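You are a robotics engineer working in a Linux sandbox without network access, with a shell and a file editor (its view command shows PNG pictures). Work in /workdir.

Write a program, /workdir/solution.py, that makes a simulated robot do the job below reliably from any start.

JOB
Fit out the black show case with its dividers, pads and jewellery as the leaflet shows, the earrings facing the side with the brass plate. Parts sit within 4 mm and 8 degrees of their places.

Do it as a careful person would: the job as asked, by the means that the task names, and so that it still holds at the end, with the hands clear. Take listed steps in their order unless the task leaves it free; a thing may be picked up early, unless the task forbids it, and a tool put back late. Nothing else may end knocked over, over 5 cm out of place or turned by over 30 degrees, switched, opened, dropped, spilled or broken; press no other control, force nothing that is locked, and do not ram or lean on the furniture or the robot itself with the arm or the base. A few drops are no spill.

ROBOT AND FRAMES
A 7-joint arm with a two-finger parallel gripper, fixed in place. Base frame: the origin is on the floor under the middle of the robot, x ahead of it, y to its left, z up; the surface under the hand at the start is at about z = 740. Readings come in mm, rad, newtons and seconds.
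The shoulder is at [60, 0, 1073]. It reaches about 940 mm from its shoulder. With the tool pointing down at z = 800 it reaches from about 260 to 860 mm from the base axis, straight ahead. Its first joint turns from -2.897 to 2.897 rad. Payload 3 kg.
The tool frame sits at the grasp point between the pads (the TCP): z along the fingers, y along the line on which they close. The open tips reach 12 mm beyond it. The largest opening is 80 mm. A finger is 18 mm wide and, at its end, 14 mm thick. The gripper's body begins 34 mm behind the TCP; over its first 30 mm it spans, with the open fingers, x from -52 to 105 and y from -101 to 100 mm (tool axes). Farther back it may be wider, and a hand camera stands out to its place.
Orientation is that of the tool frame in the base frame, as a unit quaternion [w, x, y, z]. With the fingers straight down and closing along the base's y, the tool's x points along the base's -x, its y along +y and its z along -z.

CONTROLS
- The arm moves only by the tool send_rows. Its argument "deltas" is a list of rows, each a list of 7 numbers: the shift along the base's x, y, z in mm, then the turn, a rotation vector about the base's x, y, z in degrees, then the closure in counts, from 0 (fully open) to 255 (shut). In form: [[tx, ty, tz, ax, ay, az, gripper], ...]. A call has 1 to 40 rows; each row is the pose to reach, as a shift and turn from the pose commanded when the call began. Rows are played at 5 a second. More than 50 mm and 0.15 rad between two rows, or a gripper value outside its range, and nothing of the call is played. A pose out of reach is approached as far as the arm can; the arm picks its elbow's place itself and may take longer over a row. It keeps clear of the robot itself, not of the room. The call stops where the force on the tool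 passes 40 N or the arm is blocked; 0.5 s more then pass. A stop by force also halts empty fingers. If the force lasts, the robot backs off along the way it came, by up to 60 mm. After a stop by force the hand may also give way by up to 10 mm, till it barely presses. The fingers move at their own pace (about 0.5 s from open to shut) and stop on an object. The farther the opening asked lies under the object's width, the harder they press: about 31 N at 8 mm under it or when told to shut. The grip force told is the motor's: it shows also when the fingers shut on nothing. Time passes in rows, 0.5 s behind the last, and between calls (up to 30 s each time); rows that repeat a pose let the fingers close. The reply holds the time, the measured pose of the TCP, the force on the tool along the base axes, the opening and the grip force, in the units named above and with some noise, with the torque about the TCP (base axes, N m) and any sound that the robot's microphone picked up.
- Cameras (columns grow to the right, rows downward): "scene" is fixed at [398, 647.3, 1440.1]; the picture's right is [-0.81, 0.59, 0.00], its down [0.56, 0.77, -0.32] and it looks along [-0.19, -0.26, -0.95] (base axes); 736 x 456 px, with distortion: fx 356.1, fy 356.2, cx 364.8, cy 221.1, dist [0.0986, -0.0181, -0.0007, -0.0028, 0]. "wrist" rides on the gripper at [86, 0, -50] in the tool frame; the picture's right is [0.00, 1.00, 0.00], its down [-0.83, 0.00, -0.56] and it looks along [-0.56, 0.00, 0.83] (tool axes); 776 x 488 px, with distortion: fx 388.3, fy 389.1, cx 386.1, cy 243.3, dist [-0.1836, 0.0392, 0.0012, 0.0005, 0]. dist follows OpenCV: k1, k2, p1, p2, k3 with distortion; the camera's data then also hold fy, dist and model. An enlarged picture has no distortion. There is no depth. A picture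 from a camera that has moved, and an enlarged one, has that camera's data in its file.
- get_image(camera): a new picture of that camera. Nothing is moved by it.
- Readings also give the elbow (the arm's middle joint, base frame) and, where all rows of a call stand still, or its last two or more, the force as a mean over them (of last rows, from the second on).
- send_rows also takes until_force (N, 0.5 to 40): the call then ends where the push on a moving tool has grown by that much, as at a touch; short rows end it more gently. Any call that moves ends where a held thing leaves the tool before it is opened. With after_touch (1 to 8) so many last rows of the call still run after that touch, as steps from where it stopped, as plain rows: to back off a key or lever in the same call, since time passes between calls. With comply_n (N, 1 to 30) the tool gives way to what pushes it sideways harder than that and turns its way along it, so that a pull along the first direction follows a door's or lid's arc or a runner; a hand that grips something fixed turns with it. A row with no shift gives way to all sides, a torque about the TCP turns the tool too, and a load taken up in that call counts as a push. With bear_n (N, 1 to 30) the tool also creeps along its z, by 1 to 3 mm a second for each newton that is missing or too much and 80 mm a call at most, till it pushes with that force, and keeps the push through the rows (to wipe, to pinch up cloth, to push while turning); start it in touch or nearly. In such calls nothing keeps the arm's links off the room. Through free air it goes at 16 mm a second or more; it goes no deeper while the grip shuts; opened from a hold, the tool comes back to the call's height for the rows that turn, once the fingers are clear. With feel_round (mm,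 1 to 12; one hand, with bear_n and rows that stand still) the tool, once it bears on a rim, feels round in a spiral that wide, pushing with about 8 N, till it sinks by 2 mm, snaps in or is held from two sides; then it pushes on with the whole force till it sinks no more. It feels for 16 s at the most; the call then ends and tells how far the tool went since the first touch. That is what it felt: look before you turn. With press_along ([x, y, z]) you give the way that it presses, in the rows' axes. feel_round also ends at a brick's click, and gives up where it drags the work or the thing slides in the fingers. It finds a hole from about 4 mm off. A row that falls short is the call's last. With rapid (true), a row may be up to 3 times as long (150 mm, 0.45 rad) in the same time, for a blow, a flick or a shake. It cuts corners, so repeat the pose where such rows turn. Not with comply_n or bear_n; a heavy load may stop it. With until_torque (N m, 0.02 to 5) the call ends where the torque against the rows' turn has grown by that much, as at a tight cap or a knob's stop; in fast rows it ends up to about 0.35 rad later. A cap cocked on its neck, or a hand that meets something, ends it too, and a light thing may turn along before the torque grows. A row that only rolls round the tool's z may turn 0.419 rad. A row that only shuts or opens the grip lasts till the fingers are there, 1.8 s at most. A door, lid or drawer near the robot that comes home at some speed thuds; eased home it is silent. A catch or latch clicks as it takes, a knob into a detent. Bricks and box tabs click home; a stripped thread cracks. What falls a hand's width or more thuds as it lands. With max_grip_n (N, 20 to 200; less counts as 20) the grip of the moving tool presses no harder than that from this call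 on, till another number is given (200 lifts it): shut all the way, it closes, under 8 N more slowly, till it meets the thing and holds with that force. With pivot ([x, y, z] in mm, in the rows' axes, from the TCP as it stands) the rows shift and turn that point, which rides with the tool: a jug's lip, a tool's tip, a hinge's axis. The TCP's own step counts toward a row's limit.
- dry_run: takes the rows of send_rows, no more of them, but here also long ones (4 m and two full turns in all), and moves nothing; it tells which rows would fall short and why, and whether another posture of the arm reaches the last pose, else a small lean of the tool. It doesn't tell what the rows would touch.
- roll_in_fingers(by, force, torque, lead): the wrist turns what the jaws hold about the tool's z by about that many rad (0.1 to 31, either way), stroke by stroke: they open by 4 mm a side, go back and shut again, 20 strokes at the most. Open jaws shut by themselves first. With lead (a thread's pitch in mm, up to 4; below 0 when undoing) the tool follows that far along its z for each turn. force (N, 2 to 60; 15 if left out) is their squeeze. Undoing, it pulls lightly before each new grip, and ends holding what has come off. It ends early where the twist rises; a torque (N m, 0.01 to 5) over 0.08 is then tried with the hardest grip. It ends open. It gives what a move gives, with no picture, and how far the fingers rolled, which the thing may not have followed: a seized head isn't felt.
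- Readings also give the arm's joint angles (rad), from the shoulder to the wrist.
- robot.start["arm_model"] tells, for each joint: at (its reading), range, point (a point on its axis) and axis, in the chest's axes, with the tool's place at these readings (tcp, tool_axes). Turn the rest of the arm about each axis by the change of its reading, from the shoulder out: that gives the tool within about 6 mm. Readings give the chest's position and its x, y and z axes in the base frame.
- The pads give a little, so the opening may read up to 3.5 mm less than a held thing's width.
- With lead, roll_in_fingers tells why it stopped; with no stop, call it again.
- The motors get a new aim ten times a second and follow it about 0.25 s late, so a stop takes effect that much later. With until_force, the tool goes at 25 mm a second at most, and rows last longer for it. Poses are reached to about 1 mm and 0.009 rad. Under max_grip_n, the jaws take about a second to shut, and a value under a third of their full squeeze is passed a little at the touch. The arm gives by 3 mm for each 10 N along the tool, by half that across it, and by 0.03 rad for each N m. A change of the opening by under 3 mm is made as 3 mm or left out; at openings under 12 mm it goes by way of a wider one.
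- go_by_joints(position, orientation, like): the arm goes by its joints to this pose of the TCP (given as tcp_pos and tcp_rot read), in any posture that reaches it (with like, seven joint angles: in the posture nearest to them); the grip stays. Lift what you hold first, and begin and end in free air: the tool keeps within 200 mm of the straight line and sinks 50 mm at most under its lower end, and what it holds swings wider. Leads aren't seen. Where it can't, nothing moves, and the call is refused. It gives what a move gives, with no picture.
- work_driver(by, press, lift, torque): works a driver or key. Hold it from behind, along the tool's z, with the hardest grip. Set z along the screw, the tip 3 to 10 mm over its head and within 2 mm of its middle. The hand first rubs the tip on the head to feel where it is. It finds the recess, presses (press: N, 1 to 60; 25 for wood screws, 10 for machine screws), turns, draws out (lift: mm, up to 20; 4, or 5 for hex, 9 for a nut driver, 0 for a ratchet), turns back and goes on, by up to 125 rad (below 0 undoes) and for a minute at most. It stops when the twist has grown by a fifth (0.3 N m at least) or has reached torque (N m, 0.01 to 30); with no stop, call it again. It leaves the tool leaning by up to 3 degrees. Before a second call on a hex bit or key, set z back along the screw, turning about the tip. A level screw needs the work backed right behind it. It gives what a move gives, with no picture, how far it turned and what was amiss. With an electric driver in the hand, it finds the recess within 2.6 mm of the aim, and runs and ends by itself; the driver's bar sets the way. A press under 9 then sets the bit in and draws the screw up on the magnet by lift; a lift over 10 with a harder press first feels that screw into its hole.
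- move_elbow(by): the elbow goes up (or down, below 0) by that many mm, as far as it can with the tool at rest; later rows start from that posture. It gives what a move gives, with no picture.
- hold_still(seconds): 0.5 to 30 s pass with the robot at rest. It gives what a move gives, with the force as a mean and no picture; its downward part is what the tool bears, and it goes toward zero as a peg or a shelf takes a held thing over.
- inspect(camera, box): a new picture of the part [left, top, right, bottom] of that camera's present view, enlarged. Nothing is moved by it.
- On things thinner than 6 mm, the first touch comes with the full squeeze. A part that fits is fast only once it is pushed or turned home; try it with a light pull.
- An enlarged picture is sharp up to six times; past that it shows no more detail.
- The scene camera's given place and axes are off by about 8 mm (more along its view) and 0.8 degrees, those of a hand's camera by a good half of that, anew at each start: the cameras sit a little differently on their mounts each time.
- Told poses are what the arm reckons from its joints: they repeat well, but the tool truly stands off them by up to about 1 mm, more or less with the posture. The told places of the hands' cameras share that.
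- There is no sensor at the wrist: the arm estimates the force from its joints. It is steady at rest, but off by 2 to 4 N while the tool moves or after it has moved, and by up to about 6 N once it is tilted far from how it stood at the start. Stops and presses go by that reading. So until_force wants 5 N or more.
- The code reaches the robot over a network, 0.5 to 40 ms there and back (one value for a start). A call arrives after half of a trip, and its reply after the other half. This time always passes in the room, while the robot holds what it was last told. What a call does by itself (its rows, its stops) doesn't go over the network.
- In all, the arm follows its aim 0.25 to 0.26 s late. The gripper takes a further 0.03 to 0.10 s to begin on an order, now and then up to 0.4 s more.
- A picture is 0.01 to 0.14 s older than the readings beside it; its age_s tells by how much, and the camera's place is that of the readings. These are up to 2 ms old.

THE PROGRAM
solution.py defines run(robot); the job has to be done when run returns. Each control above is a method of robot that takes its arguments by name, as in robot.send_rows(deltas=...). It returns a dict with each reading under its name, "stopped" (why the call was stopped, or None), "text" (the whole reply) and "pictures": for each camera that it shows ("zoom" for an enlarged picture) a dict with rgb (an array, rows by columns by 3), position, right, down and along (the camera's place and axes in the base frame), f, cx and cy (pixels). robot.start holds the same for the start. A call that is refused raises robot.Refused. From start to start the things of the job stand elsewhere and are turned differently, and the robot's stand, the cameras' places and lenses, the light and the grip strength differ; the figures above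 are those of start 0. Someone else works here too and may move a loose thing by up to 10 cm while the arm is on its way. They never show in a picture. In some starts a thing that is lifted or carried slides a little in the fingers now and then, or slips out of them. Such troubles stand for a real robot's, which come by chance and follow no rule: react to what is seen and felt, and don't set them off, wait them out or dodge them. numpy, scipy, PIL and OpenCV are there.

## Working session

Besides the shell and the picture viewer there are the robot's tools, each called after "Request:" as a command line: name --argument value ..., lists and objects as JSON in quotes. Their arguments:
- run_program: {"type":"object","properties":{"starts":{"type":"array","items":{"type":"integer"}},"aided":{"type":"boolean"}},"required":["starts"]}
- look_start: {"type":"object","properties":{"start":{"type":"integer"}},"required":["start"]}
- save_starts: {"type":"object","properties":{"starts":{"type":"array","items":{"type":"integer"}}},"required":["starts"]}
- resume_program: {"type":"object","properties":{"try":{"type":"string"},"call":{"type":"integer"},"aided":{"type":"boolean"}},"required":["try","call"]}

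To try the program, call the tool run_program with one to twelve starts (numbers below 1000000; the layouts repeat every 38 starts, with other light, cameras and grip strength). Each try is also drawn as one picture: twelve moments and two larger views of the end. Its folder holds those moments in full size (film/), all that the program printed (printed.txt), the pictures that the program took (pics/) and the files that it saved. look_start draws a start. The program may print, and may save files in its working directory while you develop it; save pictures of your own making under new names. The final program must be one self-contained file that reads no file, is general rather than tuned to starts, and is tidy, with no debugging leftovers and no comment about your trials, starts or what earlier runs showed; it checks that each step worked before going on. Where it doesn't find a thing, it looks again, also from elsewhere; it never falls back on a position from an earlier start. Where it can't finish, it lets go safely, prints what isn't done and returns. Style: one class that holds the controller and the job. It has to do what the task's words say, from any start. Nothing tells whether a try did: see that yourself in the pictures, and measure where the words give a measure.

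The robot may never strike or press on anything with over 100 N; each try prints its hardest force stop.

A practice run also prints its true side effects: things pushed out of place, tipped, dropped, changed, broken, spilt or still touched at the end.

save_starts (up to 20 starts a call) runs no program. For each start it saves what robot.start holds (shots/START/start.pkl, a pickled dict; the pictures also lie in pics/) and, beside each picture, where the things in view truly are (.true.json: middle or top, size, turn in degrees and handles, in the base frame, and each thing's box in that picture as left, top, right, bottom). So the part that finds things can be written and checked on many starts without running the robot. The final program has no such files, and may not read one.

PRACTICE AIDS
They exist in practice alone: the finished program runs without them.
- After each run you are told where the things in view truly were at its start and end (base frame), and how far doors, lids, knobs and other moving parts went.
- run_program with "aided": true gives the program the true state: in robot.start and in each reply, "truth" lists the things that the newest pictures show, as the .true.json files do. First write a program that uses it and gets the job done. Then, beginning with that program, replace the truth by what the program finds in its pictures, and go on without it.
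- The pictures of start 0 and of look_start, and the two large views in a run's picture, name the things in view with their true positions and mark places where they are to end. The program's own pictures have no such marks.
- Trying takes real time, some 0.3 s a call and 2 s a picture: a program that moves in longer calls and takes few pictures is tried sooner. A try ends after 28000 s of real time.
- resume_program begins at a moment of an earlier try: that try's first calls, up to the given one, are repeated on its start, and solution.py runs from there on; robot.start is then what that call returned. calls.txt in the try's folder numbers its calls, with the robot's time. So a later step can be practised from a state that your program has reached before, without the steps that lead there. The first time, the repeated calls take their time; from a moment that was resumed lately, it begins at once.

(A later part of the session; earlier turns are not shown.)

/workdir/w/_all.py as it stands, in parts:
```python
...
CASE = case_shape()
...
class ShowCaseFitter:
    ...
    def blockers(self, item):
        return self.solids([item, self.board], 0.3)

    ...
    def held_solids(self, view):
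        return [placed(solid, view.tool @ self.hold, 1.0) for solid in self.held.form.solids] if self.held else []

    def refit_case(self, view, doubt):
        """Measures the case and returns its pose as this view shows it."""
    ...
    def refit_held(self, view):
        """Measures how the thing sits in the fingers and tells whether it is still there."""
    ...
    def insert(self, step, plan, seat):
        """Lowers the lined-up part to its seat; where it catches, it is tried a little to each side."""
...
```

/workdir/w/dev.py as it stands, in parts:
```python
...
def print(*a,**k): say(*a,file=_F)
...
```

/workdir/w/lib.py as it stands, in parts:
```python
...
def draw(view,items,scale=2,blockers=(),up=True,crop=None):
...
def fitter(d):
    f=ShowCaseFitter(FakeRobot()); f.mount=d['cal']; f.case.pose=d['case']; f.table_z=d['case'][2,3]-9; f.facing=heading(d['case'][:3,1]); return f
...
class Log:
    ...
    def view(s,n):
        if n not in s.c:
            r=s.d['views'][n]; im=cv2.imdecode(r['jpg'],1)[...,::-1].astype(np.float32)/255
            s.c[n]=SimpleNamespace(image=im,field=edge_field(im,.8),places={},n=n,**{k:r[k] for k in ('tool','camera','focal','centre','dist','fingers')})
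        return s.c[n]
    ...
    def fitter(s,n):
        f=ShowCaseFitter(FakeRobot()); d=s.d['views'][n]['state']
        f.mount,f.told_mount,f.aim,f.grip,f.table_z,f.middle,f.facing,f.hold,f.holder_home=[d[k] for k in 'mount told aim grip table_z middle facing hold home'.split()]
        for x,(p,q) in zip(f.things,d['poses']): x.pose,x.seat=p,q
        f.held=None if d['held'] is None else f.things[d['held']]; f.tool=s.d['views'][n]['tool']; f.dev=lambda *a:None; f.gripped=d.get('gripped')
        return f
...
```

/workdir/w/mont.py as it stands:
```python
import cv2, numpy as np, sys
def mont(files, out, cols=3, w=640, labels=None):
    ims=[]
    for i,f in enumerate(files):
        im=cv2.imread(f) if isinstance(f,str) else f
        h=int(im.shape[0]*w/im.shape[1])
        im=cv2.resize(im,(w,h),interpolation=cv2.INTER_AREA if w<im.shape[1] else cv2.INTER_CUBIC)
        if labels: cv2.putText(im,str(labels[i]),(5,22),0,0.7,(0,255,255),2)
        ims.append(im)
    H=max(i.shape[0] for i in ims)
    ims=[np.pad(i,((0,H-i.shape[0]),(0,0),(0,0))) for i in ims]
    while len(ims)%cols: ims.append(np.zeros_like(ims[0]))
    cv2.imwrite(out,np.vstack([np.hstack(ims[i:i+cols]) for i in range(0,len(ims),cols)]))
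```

```bash
cd /workdir; grep -v "^      \(held\|miss\|pad\|insert\|seat\)" runs/016_start131/dev.txt | grep -v "touch F" | cut -c1-130 | head -120
```

```text
   measure_case -> [[view1,view2,view3,view4],[view5,view6,view7]] case:0.98 case:0.95 case:0.94 case:0.89 case:0.83 case:0.97  v7
   find_plate -> True   v8
prepare True []
== step 0 long/pale wood call 40 t 73 real 204
   examine pale wood long -> view9 long:0.99  v9
   plan pale wood long long/pale wood -> plan(c0.9 lean 0/0 yaw 133/127 open 16)   v9
   take pale wood long plan(c0.9 lean 0/0 yaw 133/127 open 16) -> True long:0.93 open 3.1 v10
   line_up long/pale wood P(0.0 0.0 0.0 y0.00 t0.0) -> P(563.8 538.7 754.1 y126.74 t0.1) long:0.86 long:0.87 case:0.91 long:0.87 l
   check_seat pale wood long long/pale wood -> True case:0.92 long:0.99  v19
== step 1 short/pale wood call 83 t 125 real 313
   examine pale wood short -> view20 shor:1.00  v20
   plan pale wood short short/pale wood -> plan(c1.4 lean 0/0 yaw 133/37 open 16)   v20
   take pale wood short plan(c1.4 lean 0/0 yaw 133/37 open 16) -> True shor:0.89 open 3.2 v21
   line_up short/pale wood P(0.0 0.0 0.0 y180.00 t0.0) -> P(587.9 506.9 754.8 y-143.44 t0.2) shor:0.85 shor:0.86 case:0.83 shor:0.
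   check_seat pale wood short short/pale wood -> True case:0.94 shor:0.99  v24
== step 2 short/pale wood call 107 t 159 real 379
   examine pale wood short -> view25 shor:1.00  v25
   plan pale wood short short/pale wood -> plan(c1.1 lean 0/0 yaw 133/37 open 16)   v25
   take pale wood short plan(c1.1 lean 0/0 yaw 133/37 open 16) -> True shor:0.92 open 3.2 v26
   line_up short/pale wood P(0.0 0.0 0.0 y180.00 t0.0) -> P(540.3 571.6 755.0 y-143.45 t0.2) shor:0.94 shor:0.94 case:0.84 shor:0.
   check_seat pale wood short short/pale wood -> True case:0.92 shor:0.99  v30
== step 3 cream/cream call 134 t 199 real 449
   examine cream -> view31 crea:0.87  v31
   plan cream cream/cream -> plan(c0.3 lean 0/0 yaw 133/127 open 32)   v31
   take cream plan(c0.3 lean 0/0 yaw 133/127 open 32) -> False  open 32.2 v32
   refit cream 4 -> False crea:0.05  v33
   examine cream -> view35 crea:0.05 crea:0.96 crea:0.62 crea:0.86  v35
   plan cream cream/cream -> plan(c0.6 lean 0/0 yaw 130/127 open 32)   v35
   take cream plan(c0.6 lean 0/0 yaw 130/127 open 32) -> True crea:0.90 open 19.3 v36
   line_up cream/cream P(0.0 0.0 0.0 y-0.00 t0.0) -> P(579.8 450.8 754.2 y126.76 t0.1) crea:0.82 crea:0.82 case:0.90 crea:0.91 cre
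   check_seat cream cream/cream -> True case:0.87 crea:0.96  v39
== step 4 cream/cream call 175 t 250 real 541
   examine cream -> view40 crea:0.97  v40
   plan cream cream/cream -> plan(c6.1 lean 8/8 yaw 43/37 open 66 drop14)   v40
   take cream plan(c6.1 lean 8/8 yaw 43/37 open 66 drop14) -> True crea:0.92 open 53.5 v41
   line_up cream/cream P(0.0 0.0 0.0 y180.00 t0.0) -> P(532.1 515.1 755.2 y126.60 t0.2) crea:0.82 crea:0.86 case:0.89 crea:0.83 cr
   check_seat cream cream/cream -> True case:0.84 crea:0.89  v49
== step 5 cream/cream call 215 t 293 real 618
   examine cream -> view50 crea:0.93  v50
   plan cream cream/cream -> plan(c12.1 lean 24/24 yaw 44/37 open 66 drop14)   v50
   take cream plan(c12.1 lean 24/24 yaw 44/37 open 66 drop14) -> True crea:0.92 open 53.3 v51
   line_up cream/cream P(0.0 0.0 0.0 y180.00 t0.0) -> P(484.7 579.4 755.1 y126.58 t0.2) crea:0.77 crea:0.77 case:0.96 crea:0.78 cr
   check_seat cream cream/cream -> True case:0.86 crea:0.89  v56
== step 6 blue/blue call 245 t 326 real 676
   examine blue -> view57 blue:0.85  v57
   plan blue blue/blue -> plan(c0.6 lean 0/0 yaw 122/-23 open 27)   v57
   take blue plan(c0.6 lean 0/0 yaw 122/-23 open 27) -> True blue:0.78 open 14.9 v58
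   line_up blue/blue P(0.0 0.0 0.0 y-90.00 t0.0) -> P(643.6 499.6 755.7 y126.76 t0.2) blue:0.91 blue:0.91 case:0.94 blue:0.85 blue
   check_seat blue blue/blue -> True case:0.91 blue:0.84  v64
== step 7 red/red call 279 t 372 real 768
   examine red -> view65 red:0.76  v65
   plan red red/red -> plan(c3.6 lean 0/0 yaw 25/82 open 60)   v65
   take red plan(c3.6 lean 0/0 yaw 25/82 open 60) -> True red:0.75 open 46.6 v66
   line_up red/red P(0.0 0.0 0.0 y90.00 t0.0) -> P(595.5 563.2 754.9 y126.68 t0.2) red:0.75 red:0.75 case:0.93 red:0.74 red:0.74 c
   check_seat red red/red -> True case:0.95 red:0.74  v70
== step 8 blue/blue call 307 t 410 real 832
   examine blue -> view71 blue:0.93  v71
   plan blue blue/blue -> plan(c1.0 lean 8/8 yaw 22/37 open 27)   v71
   take blue plan(c1.0 lean 8/8 yaw 22/37 open 27) -> True blue:0.90 open 14.6 v72
   line_up blue/blue P(0.0 0.0 0.0 y90.00 t0.0) -> P(551.5 633.2 751.9 y126.61 t0.4) blue:0.85 blue:0.86 case:0.97 blue:0.86 blue:
   line_up blue/blue P(0.0 0.0 0.0 y90.00 t0.0) -> P(551.5 633.1 751.9 y126.62 t0.4) blue:0.90 blue:0.90 case:0.96 blue:0.88 blue:
   line_up blue/blue P(0.0 0.0 0.0 y90.00 t0.0) -> P(551.4 633.0 751.9 y126.57 t0.4) blue:0.89 blue:0.89 case:0.95 blue:0.89 blue:
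   line_up blue/blue P(0.0 0.0 0.0 y90.00 t0.0) -> P(551.6 633.0 751.8 y126.61 t0.4) blue:0.89 blue:0.89 case:0.95 blue:0.89 blue:
   examine blue -> view92 blue:0.92  v92
   plan blue blue/blue -> plan(c1.1 lean 8/8 yaw 37/52 open 27)   v92
   take blue plan(c1.1 lean 8/8 yaw 37/52 open 27) -> True blue:0.88 open 14.2 v93
   line_up blue/blue P(0.0 0.0 0.0 y90.00 t0.0) -> P(550.4 632.3 752.5 y126.43 t0.4) blue:0.93 blue:0.93 case:0.85 blue:0.93 blue:
   line_up blue/blue P(0.0 0.0 0.0 y90.00 t0.0) -> P(550.2 632.0 752.5 y126.41 t0.4) blue:0.94 blue:0.94 case:0.87 blue:0.93 blue:
   line_up blue/blue P(0.0 0.0 0.0 y90.00 t0.0) -> P(550.2 632.2 752.7 y126.45 t0.4) blue:0.94 blue:0.94 case:0.87 blue:0.94 blue:
   line_up blue/blue P(0.0 0.0 0.0 y90.00 t0.0) -> P(550.3 632.2 752.5 y126.45 t0.4) blue:0.91 blue:0.91 case:0.89 blue:0.94 blue:
   examine blue -> view112 blue:0.90  v112
   plan blue blue/blue -> plan(c1.1 lean 8/8 yaw 23/36 open 27)   v112
   take blue plan(c1.1 lean 8/8 yaw 23/36 open 27) -> True blue:0.89 open 14.2 v113
   line_up blue/blue P(0.0 0.0 0.0 y90.00 t0.0) -> P(551.6 633.0 751.7 y126.58 t0.4) blue:0.88 blue:0.88 case:0.96 blue:0.86 blue:
   line_up blue/blue P(0.0 0.0 0.0 y90.00 t0.0) -> P(550.7 632.5 751.8 y126.57 t0.4) blue:0.92 blue:0.93 case:0.94 blue:0.91 blue:
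   travel P(549.5 631.6 841.0 y-143.45 t178.9) -> False   v121
   line_up blue/blue P(0.0 0.0 0.0 y90.00 t0.0) -> None   v121
   travel P(549.5 631.6 841.0 y-143.45 t178.9) -> False   v121
   line_up blue/blue P(0.0 0.0 0.0 y90.00 t0.0) -> None   v121
   examine blue -> view122 blue:0.92  v122
   plan blue blue/blue -> plan(c1.1 lean 8/8 yaw 23/37 open 27)   v122
   take blue plan(c1.1 lean 8/8 yaw 23/37 open 27) -> True blue:0.88 open 14.2 v123
   line_up blue/blue P(0.0 0.0 0.0 y90.00 t0.0) -> P(551.6 633.3 752.0 y126.56 t0.4) blue:0.85 blue:0.85 case:0.96 blue:0.87 blue:
   line_up blue/blue P(0.0 0.0 0.0 y90.00 t0.0) -> P(551.6 633.3 751.4 y126.66 t0.4) blue:0.88 blue:0.88 case:0.96 blue:0.90 blue:
   line_up blue/blue P(0.0 0.0 0.0 y90.00 t0.0) -> P(551.5 633.2 751.9 y126.62 t0.3) blue:0.89 blue:0.89 case:0.95 blue:0.91 blue:
   line_up blue/blue P(0.0 0.0 0.0 y90.00 t0.0) -> P(551.7 633.4 751.9 y126.56 t0.4) blue:0.89 blue:0.89 case:0.95 blue:0.90 blue:
   examine blue -> view140 blue:0.93  v140
   plan blue blue/blue -> plan(c1.2 lean 8/8 yaw 37/52 open 27)   v140
   take blue plan(c1.2 lean 8/8 yaw 37/52 open 27) -> True blue:0.91 open 14.8 v141
   line_up blue/blue P(0.0 0.0 0.0 y90.00 t0.0) -> P(550.5 632.4 752.5 y126.40 t0.4) blue:0.91 blue:0.91 case:0.88 blue:0.90 blue:
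   line_up blue/blue P(0.0 0.0 0.0 y90.00 t0.0) -> P(550.4 632.5 752.5 y126.40 t0.4) blue:0.94 blue:0.94 case:0.87 blue:0.94 blue:
   line_up blue/blue P(0.0 0.0 0.0 y90.00 t0.0) -> P(550.5 632.5 752.7 y126.35 t0.5) blue:0.93 blue:0.92 case:0.85 blue:0.94 blue:
   line_up blue/blue P(0.0 0.0 0.0 y90.00 t0.0) -> P(550.4 632.5 752.7 y126.40 t0.4) blue:0.91 blue:0.90 case:0.90 blue:0.93 blue:
   examine blue -> view160 blue:0.93  v160
   plan blue blue/blue -> plan(c1.1 lean 8/8 yaw 23/36 open 27)   v160
   take blue plan(c1.1 lean 8/8 yaw 23/36 open 27) -> True blue:0.89 open 14.6 v161
   line_up blue/blue P(0.0 0.0 0.0 y90.00 t0.0) -> P(551.8 633.6 751.9 y126.54 t0.4) blue:0.92 blue:0.92 case:0.96 blue:0.89 blue:
   line_up blue/blue P(0.0 0.0 0.0 y90.00 t0.0) -> P(551.9 633.4 752.1 y126.51 t0.4) blue:0.90 blue:0.90 case:0.94 blue:0.89 blue:
   line_up blue/blue P(0.0 0.0 0.0 y90.00 t0.0) -> P(551.8 633.6 751.9 y126.52 t0.4) blue:0.88 blue:0.88 case:0.96 blue:0.91 blue:
   line_up blue/blue P(0.0 0.0 0.0 y90.00 t0.0) -> P(551.8 633.9 751.7 y126.53 t0.4) blue:0.89 blue:0.89 case:0.94 blue:0.91 blue:
   fit_part blue/blue -> False blue:0.89 blue:0.89 case:0.94 blue:0.91 blue:0.91 case:0.96  v180
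== step 9 bangle/silver call 1110 t 1477 real 2403
   examine silver bangle -> view181 bang:0.77  v181
   plan silver bangle bangle/silver -> plan(c0.9 lean 0/0 yaw 52/67 open 69 drop14)   v181
   take silver bangle plan(c0.9 lean 0/0 yaw 52/67 open 69 drop14) -> True bang:0.78 open 58.1 v182
   line_up bangle/silver P(0.0 0.0 0.0 y15.00 t0.0) -> P(596.5 563.6 759.9 y126.66 t0.0) bang:0.74 bang:0.73 case:0.92 bang:0.76 b
   check_seat silver bangle bangle/silver -> True case:0.93 bang:0.75  v185
== step 10 ring/gold call 1135 t 1510 real 2433
   examine gold ring -> view186 ring:0.57 ring:0.59 ring:0.97 ring:0.97  v186
   plan gold ring ring/gold -> plan(c6.7 lean 19/16 yaw 38/-53 open 34 drop2)   v186
   take gold ring plan(c6.7 lean 19/16 yaw 38/-53 open 34 drop2) -> True ring:0.41 ring:0.48 ring:0.85 ring:0.85 open 21.2 v187
   line_up ring/gold P(0.0 0.0 0.0 y-90.00 t0.0) -> P(644.1 499.8 760.3 y126.90 t0.1) ring:0.82 ring:0.82 case:0.90 ring:0.88 ring
   check_seat gold ring ring/gold -> True case:0.90 ring:0.92  v190
== step 11 bangle/gold call 1160 t 1548 real 2466
   examine gold bangle -> view191 bang:0.75  v191
   plan gold bangle bangle/gold -> plan(c0.4 lean 0/0 yaw 82/67 open 69 drop2)   v191
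   take gold bangle plan(c0.4 lean 0/0 yaw 82/67 open 69 drop2) -> True bang:0.79 open 57.4 v192
   line_up bangle/gold P(0.0 0.0 0.0 y-15.00 t0.0) -> P(596.4 563.9 772.0 y126.69 t0.0) bang:0.85 bang:0.85 case:0.89 bang:0.84 ba
   check_seat gold bangle bangle/gold -> True case:0.92 bang:0.74  v195
== step 13 card/black call 1185 t 1580 real 2498
```

```bash
cd /workdir; export OMP_NUM_THREADS=1; awk '/^== step 8/{p=1} p' runs/016_start131/dev.txt | sed -n 14,24p | cut -c1-150; awk '/^== step 13/{p=1} p' runs/016_start131/dev.txt | grep -v "^      \(pad\|held\|miss\)" | cut -c1-150 | head -30; cat > w/t18.py <<'E'
import sys; sys.path.insert(0,'/workdir/w')
from lib import *
ims=[]
for run,n in zip(sys.argv[1::2],sys.argv[2::2]):
    L=Log(run); n=int(n)
    f=L.fitter(n); v=L.view(n)
    pose=f.refit_case(v,4); f.refit_held(v)
    a=draw(v,[(CASE,pose)],2,f.blockers(f.case)+f.held_solids(v)); b=draw(v,[(f.held.form,v.tool@f.hold,(0,0,255))],2); m=(b[...,2]>250)&(b[...,1]<60); a[m]=b[m]
    ims.append(a)
    print(pose[:3,3])
cv2.imwrite('/workdir/w/m.png',np.vstack(ims))
E
python w/t18.py 016_start131 76 016_start118 91
```

```text
      miss [ 0.14  0.05  0.02  0.25 -0.06  0.36]
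   line_up blue/blue P(0.0 0.0 0.0 y90.00 t0.0) -> P(551.5 633.2 751.9 y126.61 t0.4) blue:0.85 blue:0.86 case:0.97 blue:0.86 blue:0.86 case:0.96  v77
   ! call 335 stopped in row 8: touch F [-1.1, 0.5, 0.3] open 14.6 at [550.7, 632.5, 804.9] 
      insert None 27 [-1.1  0.5  0.3]
   ! call 336 stopped in row 5: touch F [-1.5, -0.6, 2.2] open 14.6 at [549.6, 632.3, 804.5] 
      insert None 26.6 [-1.5 -0.6  2.2]
   ! call 338 stopped in row 8: touch F [-0.8, -2.2, 1.8] open 14.6 at [549.1, 632.7, 805.0] 
      insert [0.8,0] 27.1 [-0.8 -2.2  1.8]
   ! call 340 stopped in row 8: touch F [1.2, -1.1, 0.5] open 14.6 at [550.7, 632.0, 804.7] 
      insert [-0.8,0] 26.8 [ 1.2 -1.1  0.5]
   ! call 342 stopped in row 8: touch F [0.5, 0.8, 0.1] open 14.6 at [549.5, 631.8, 804.7] 
== step 13 card/black call 1185 t 1580 real 2498
   examine black card -> view196 card:0.99  v196
   plan black card card/black -> plan(c1.2 lean 0/0 yaw -47/127 open 22)   v196
   take black card plan(c1.2 lean 0/0 yaw -47/127 open 22) -> True card:0.90 open 1.1 v197
   line_up card/black P(0.0 0.0 0.0 y-0.00 t0.0) -> P(532.9 515.9 759.4 y126.45 t0.2) card:0.76 card:0.76 case:0.83 card:0.83 card:0.84 case:0.84  v20
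   ! call 1225 stopped in row 13: touch F [-1.0, -2.3, 0.7] open 1.1 at [533.0, 516.6, 828.0] 
      insert None 1.33 [-1.  -2.3  0.7]
      seat [-0.46 -2.03  3.14] 1.79 0.755
   check_seat black card card/black -> False case:0.93 card:0.76  v207
== step 14 card/teal call 1231 t 1635 real 2555
   examine teal card -> view208 card:0.84  v208
   plan teal card card/teal -> plan(c3.5 lean 8/8 yaw -47/127 open 22)   v208
   take teal card plan(c3.5 lean 8/8 yaw -47/127 open 22) -> True card:0.78 open 1.1 v209
   line_up card/teal P(0.0 0.0 0.0 y-0.00 t0.0) -> P(485.2 580.0 759.4 y126.70 t0.1) card:0.87 card:0.87 case:0.85 card:0.88 card:0.89 case:0.86  v215
   ! call 1261 stopped in row 13: touch F [-0.6, -3.1, -0.6] open 1.1 at [485.8, 579.8, 828.1] 
      insert None 1.52 [-0.6 -3.1 -0.6]
      seat [-0.22 -1.58  2.37] 4.27 0.92
   check_seat teal card card/teal -> True case:0.90 card:0.92  v216
== step 15 card/pink call 1267 t 1682 real 2601
   examine pink card -> view217 card:0.85  v217
   plan pink card card/pink -> plan(c21.7 lean 40/40 yaw 133/-53 open 22)   v217
   examine wood card holder -> view218 card:0.95  v218
   slide_card_holder -> False card:0.95  v218
   bring_nearer pink card view217 -> False card:0.95  v218
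   examine pink card -> view219 card:0.91  v219
   plan pink card card/pink -> None   v219
   fit_part card/pink -> False card:0.85 card:0.95 card:0.91  v219
end t 1696 real 2613
[567.53 545.71 745.82]
[608.36 325.16 748.74]
```

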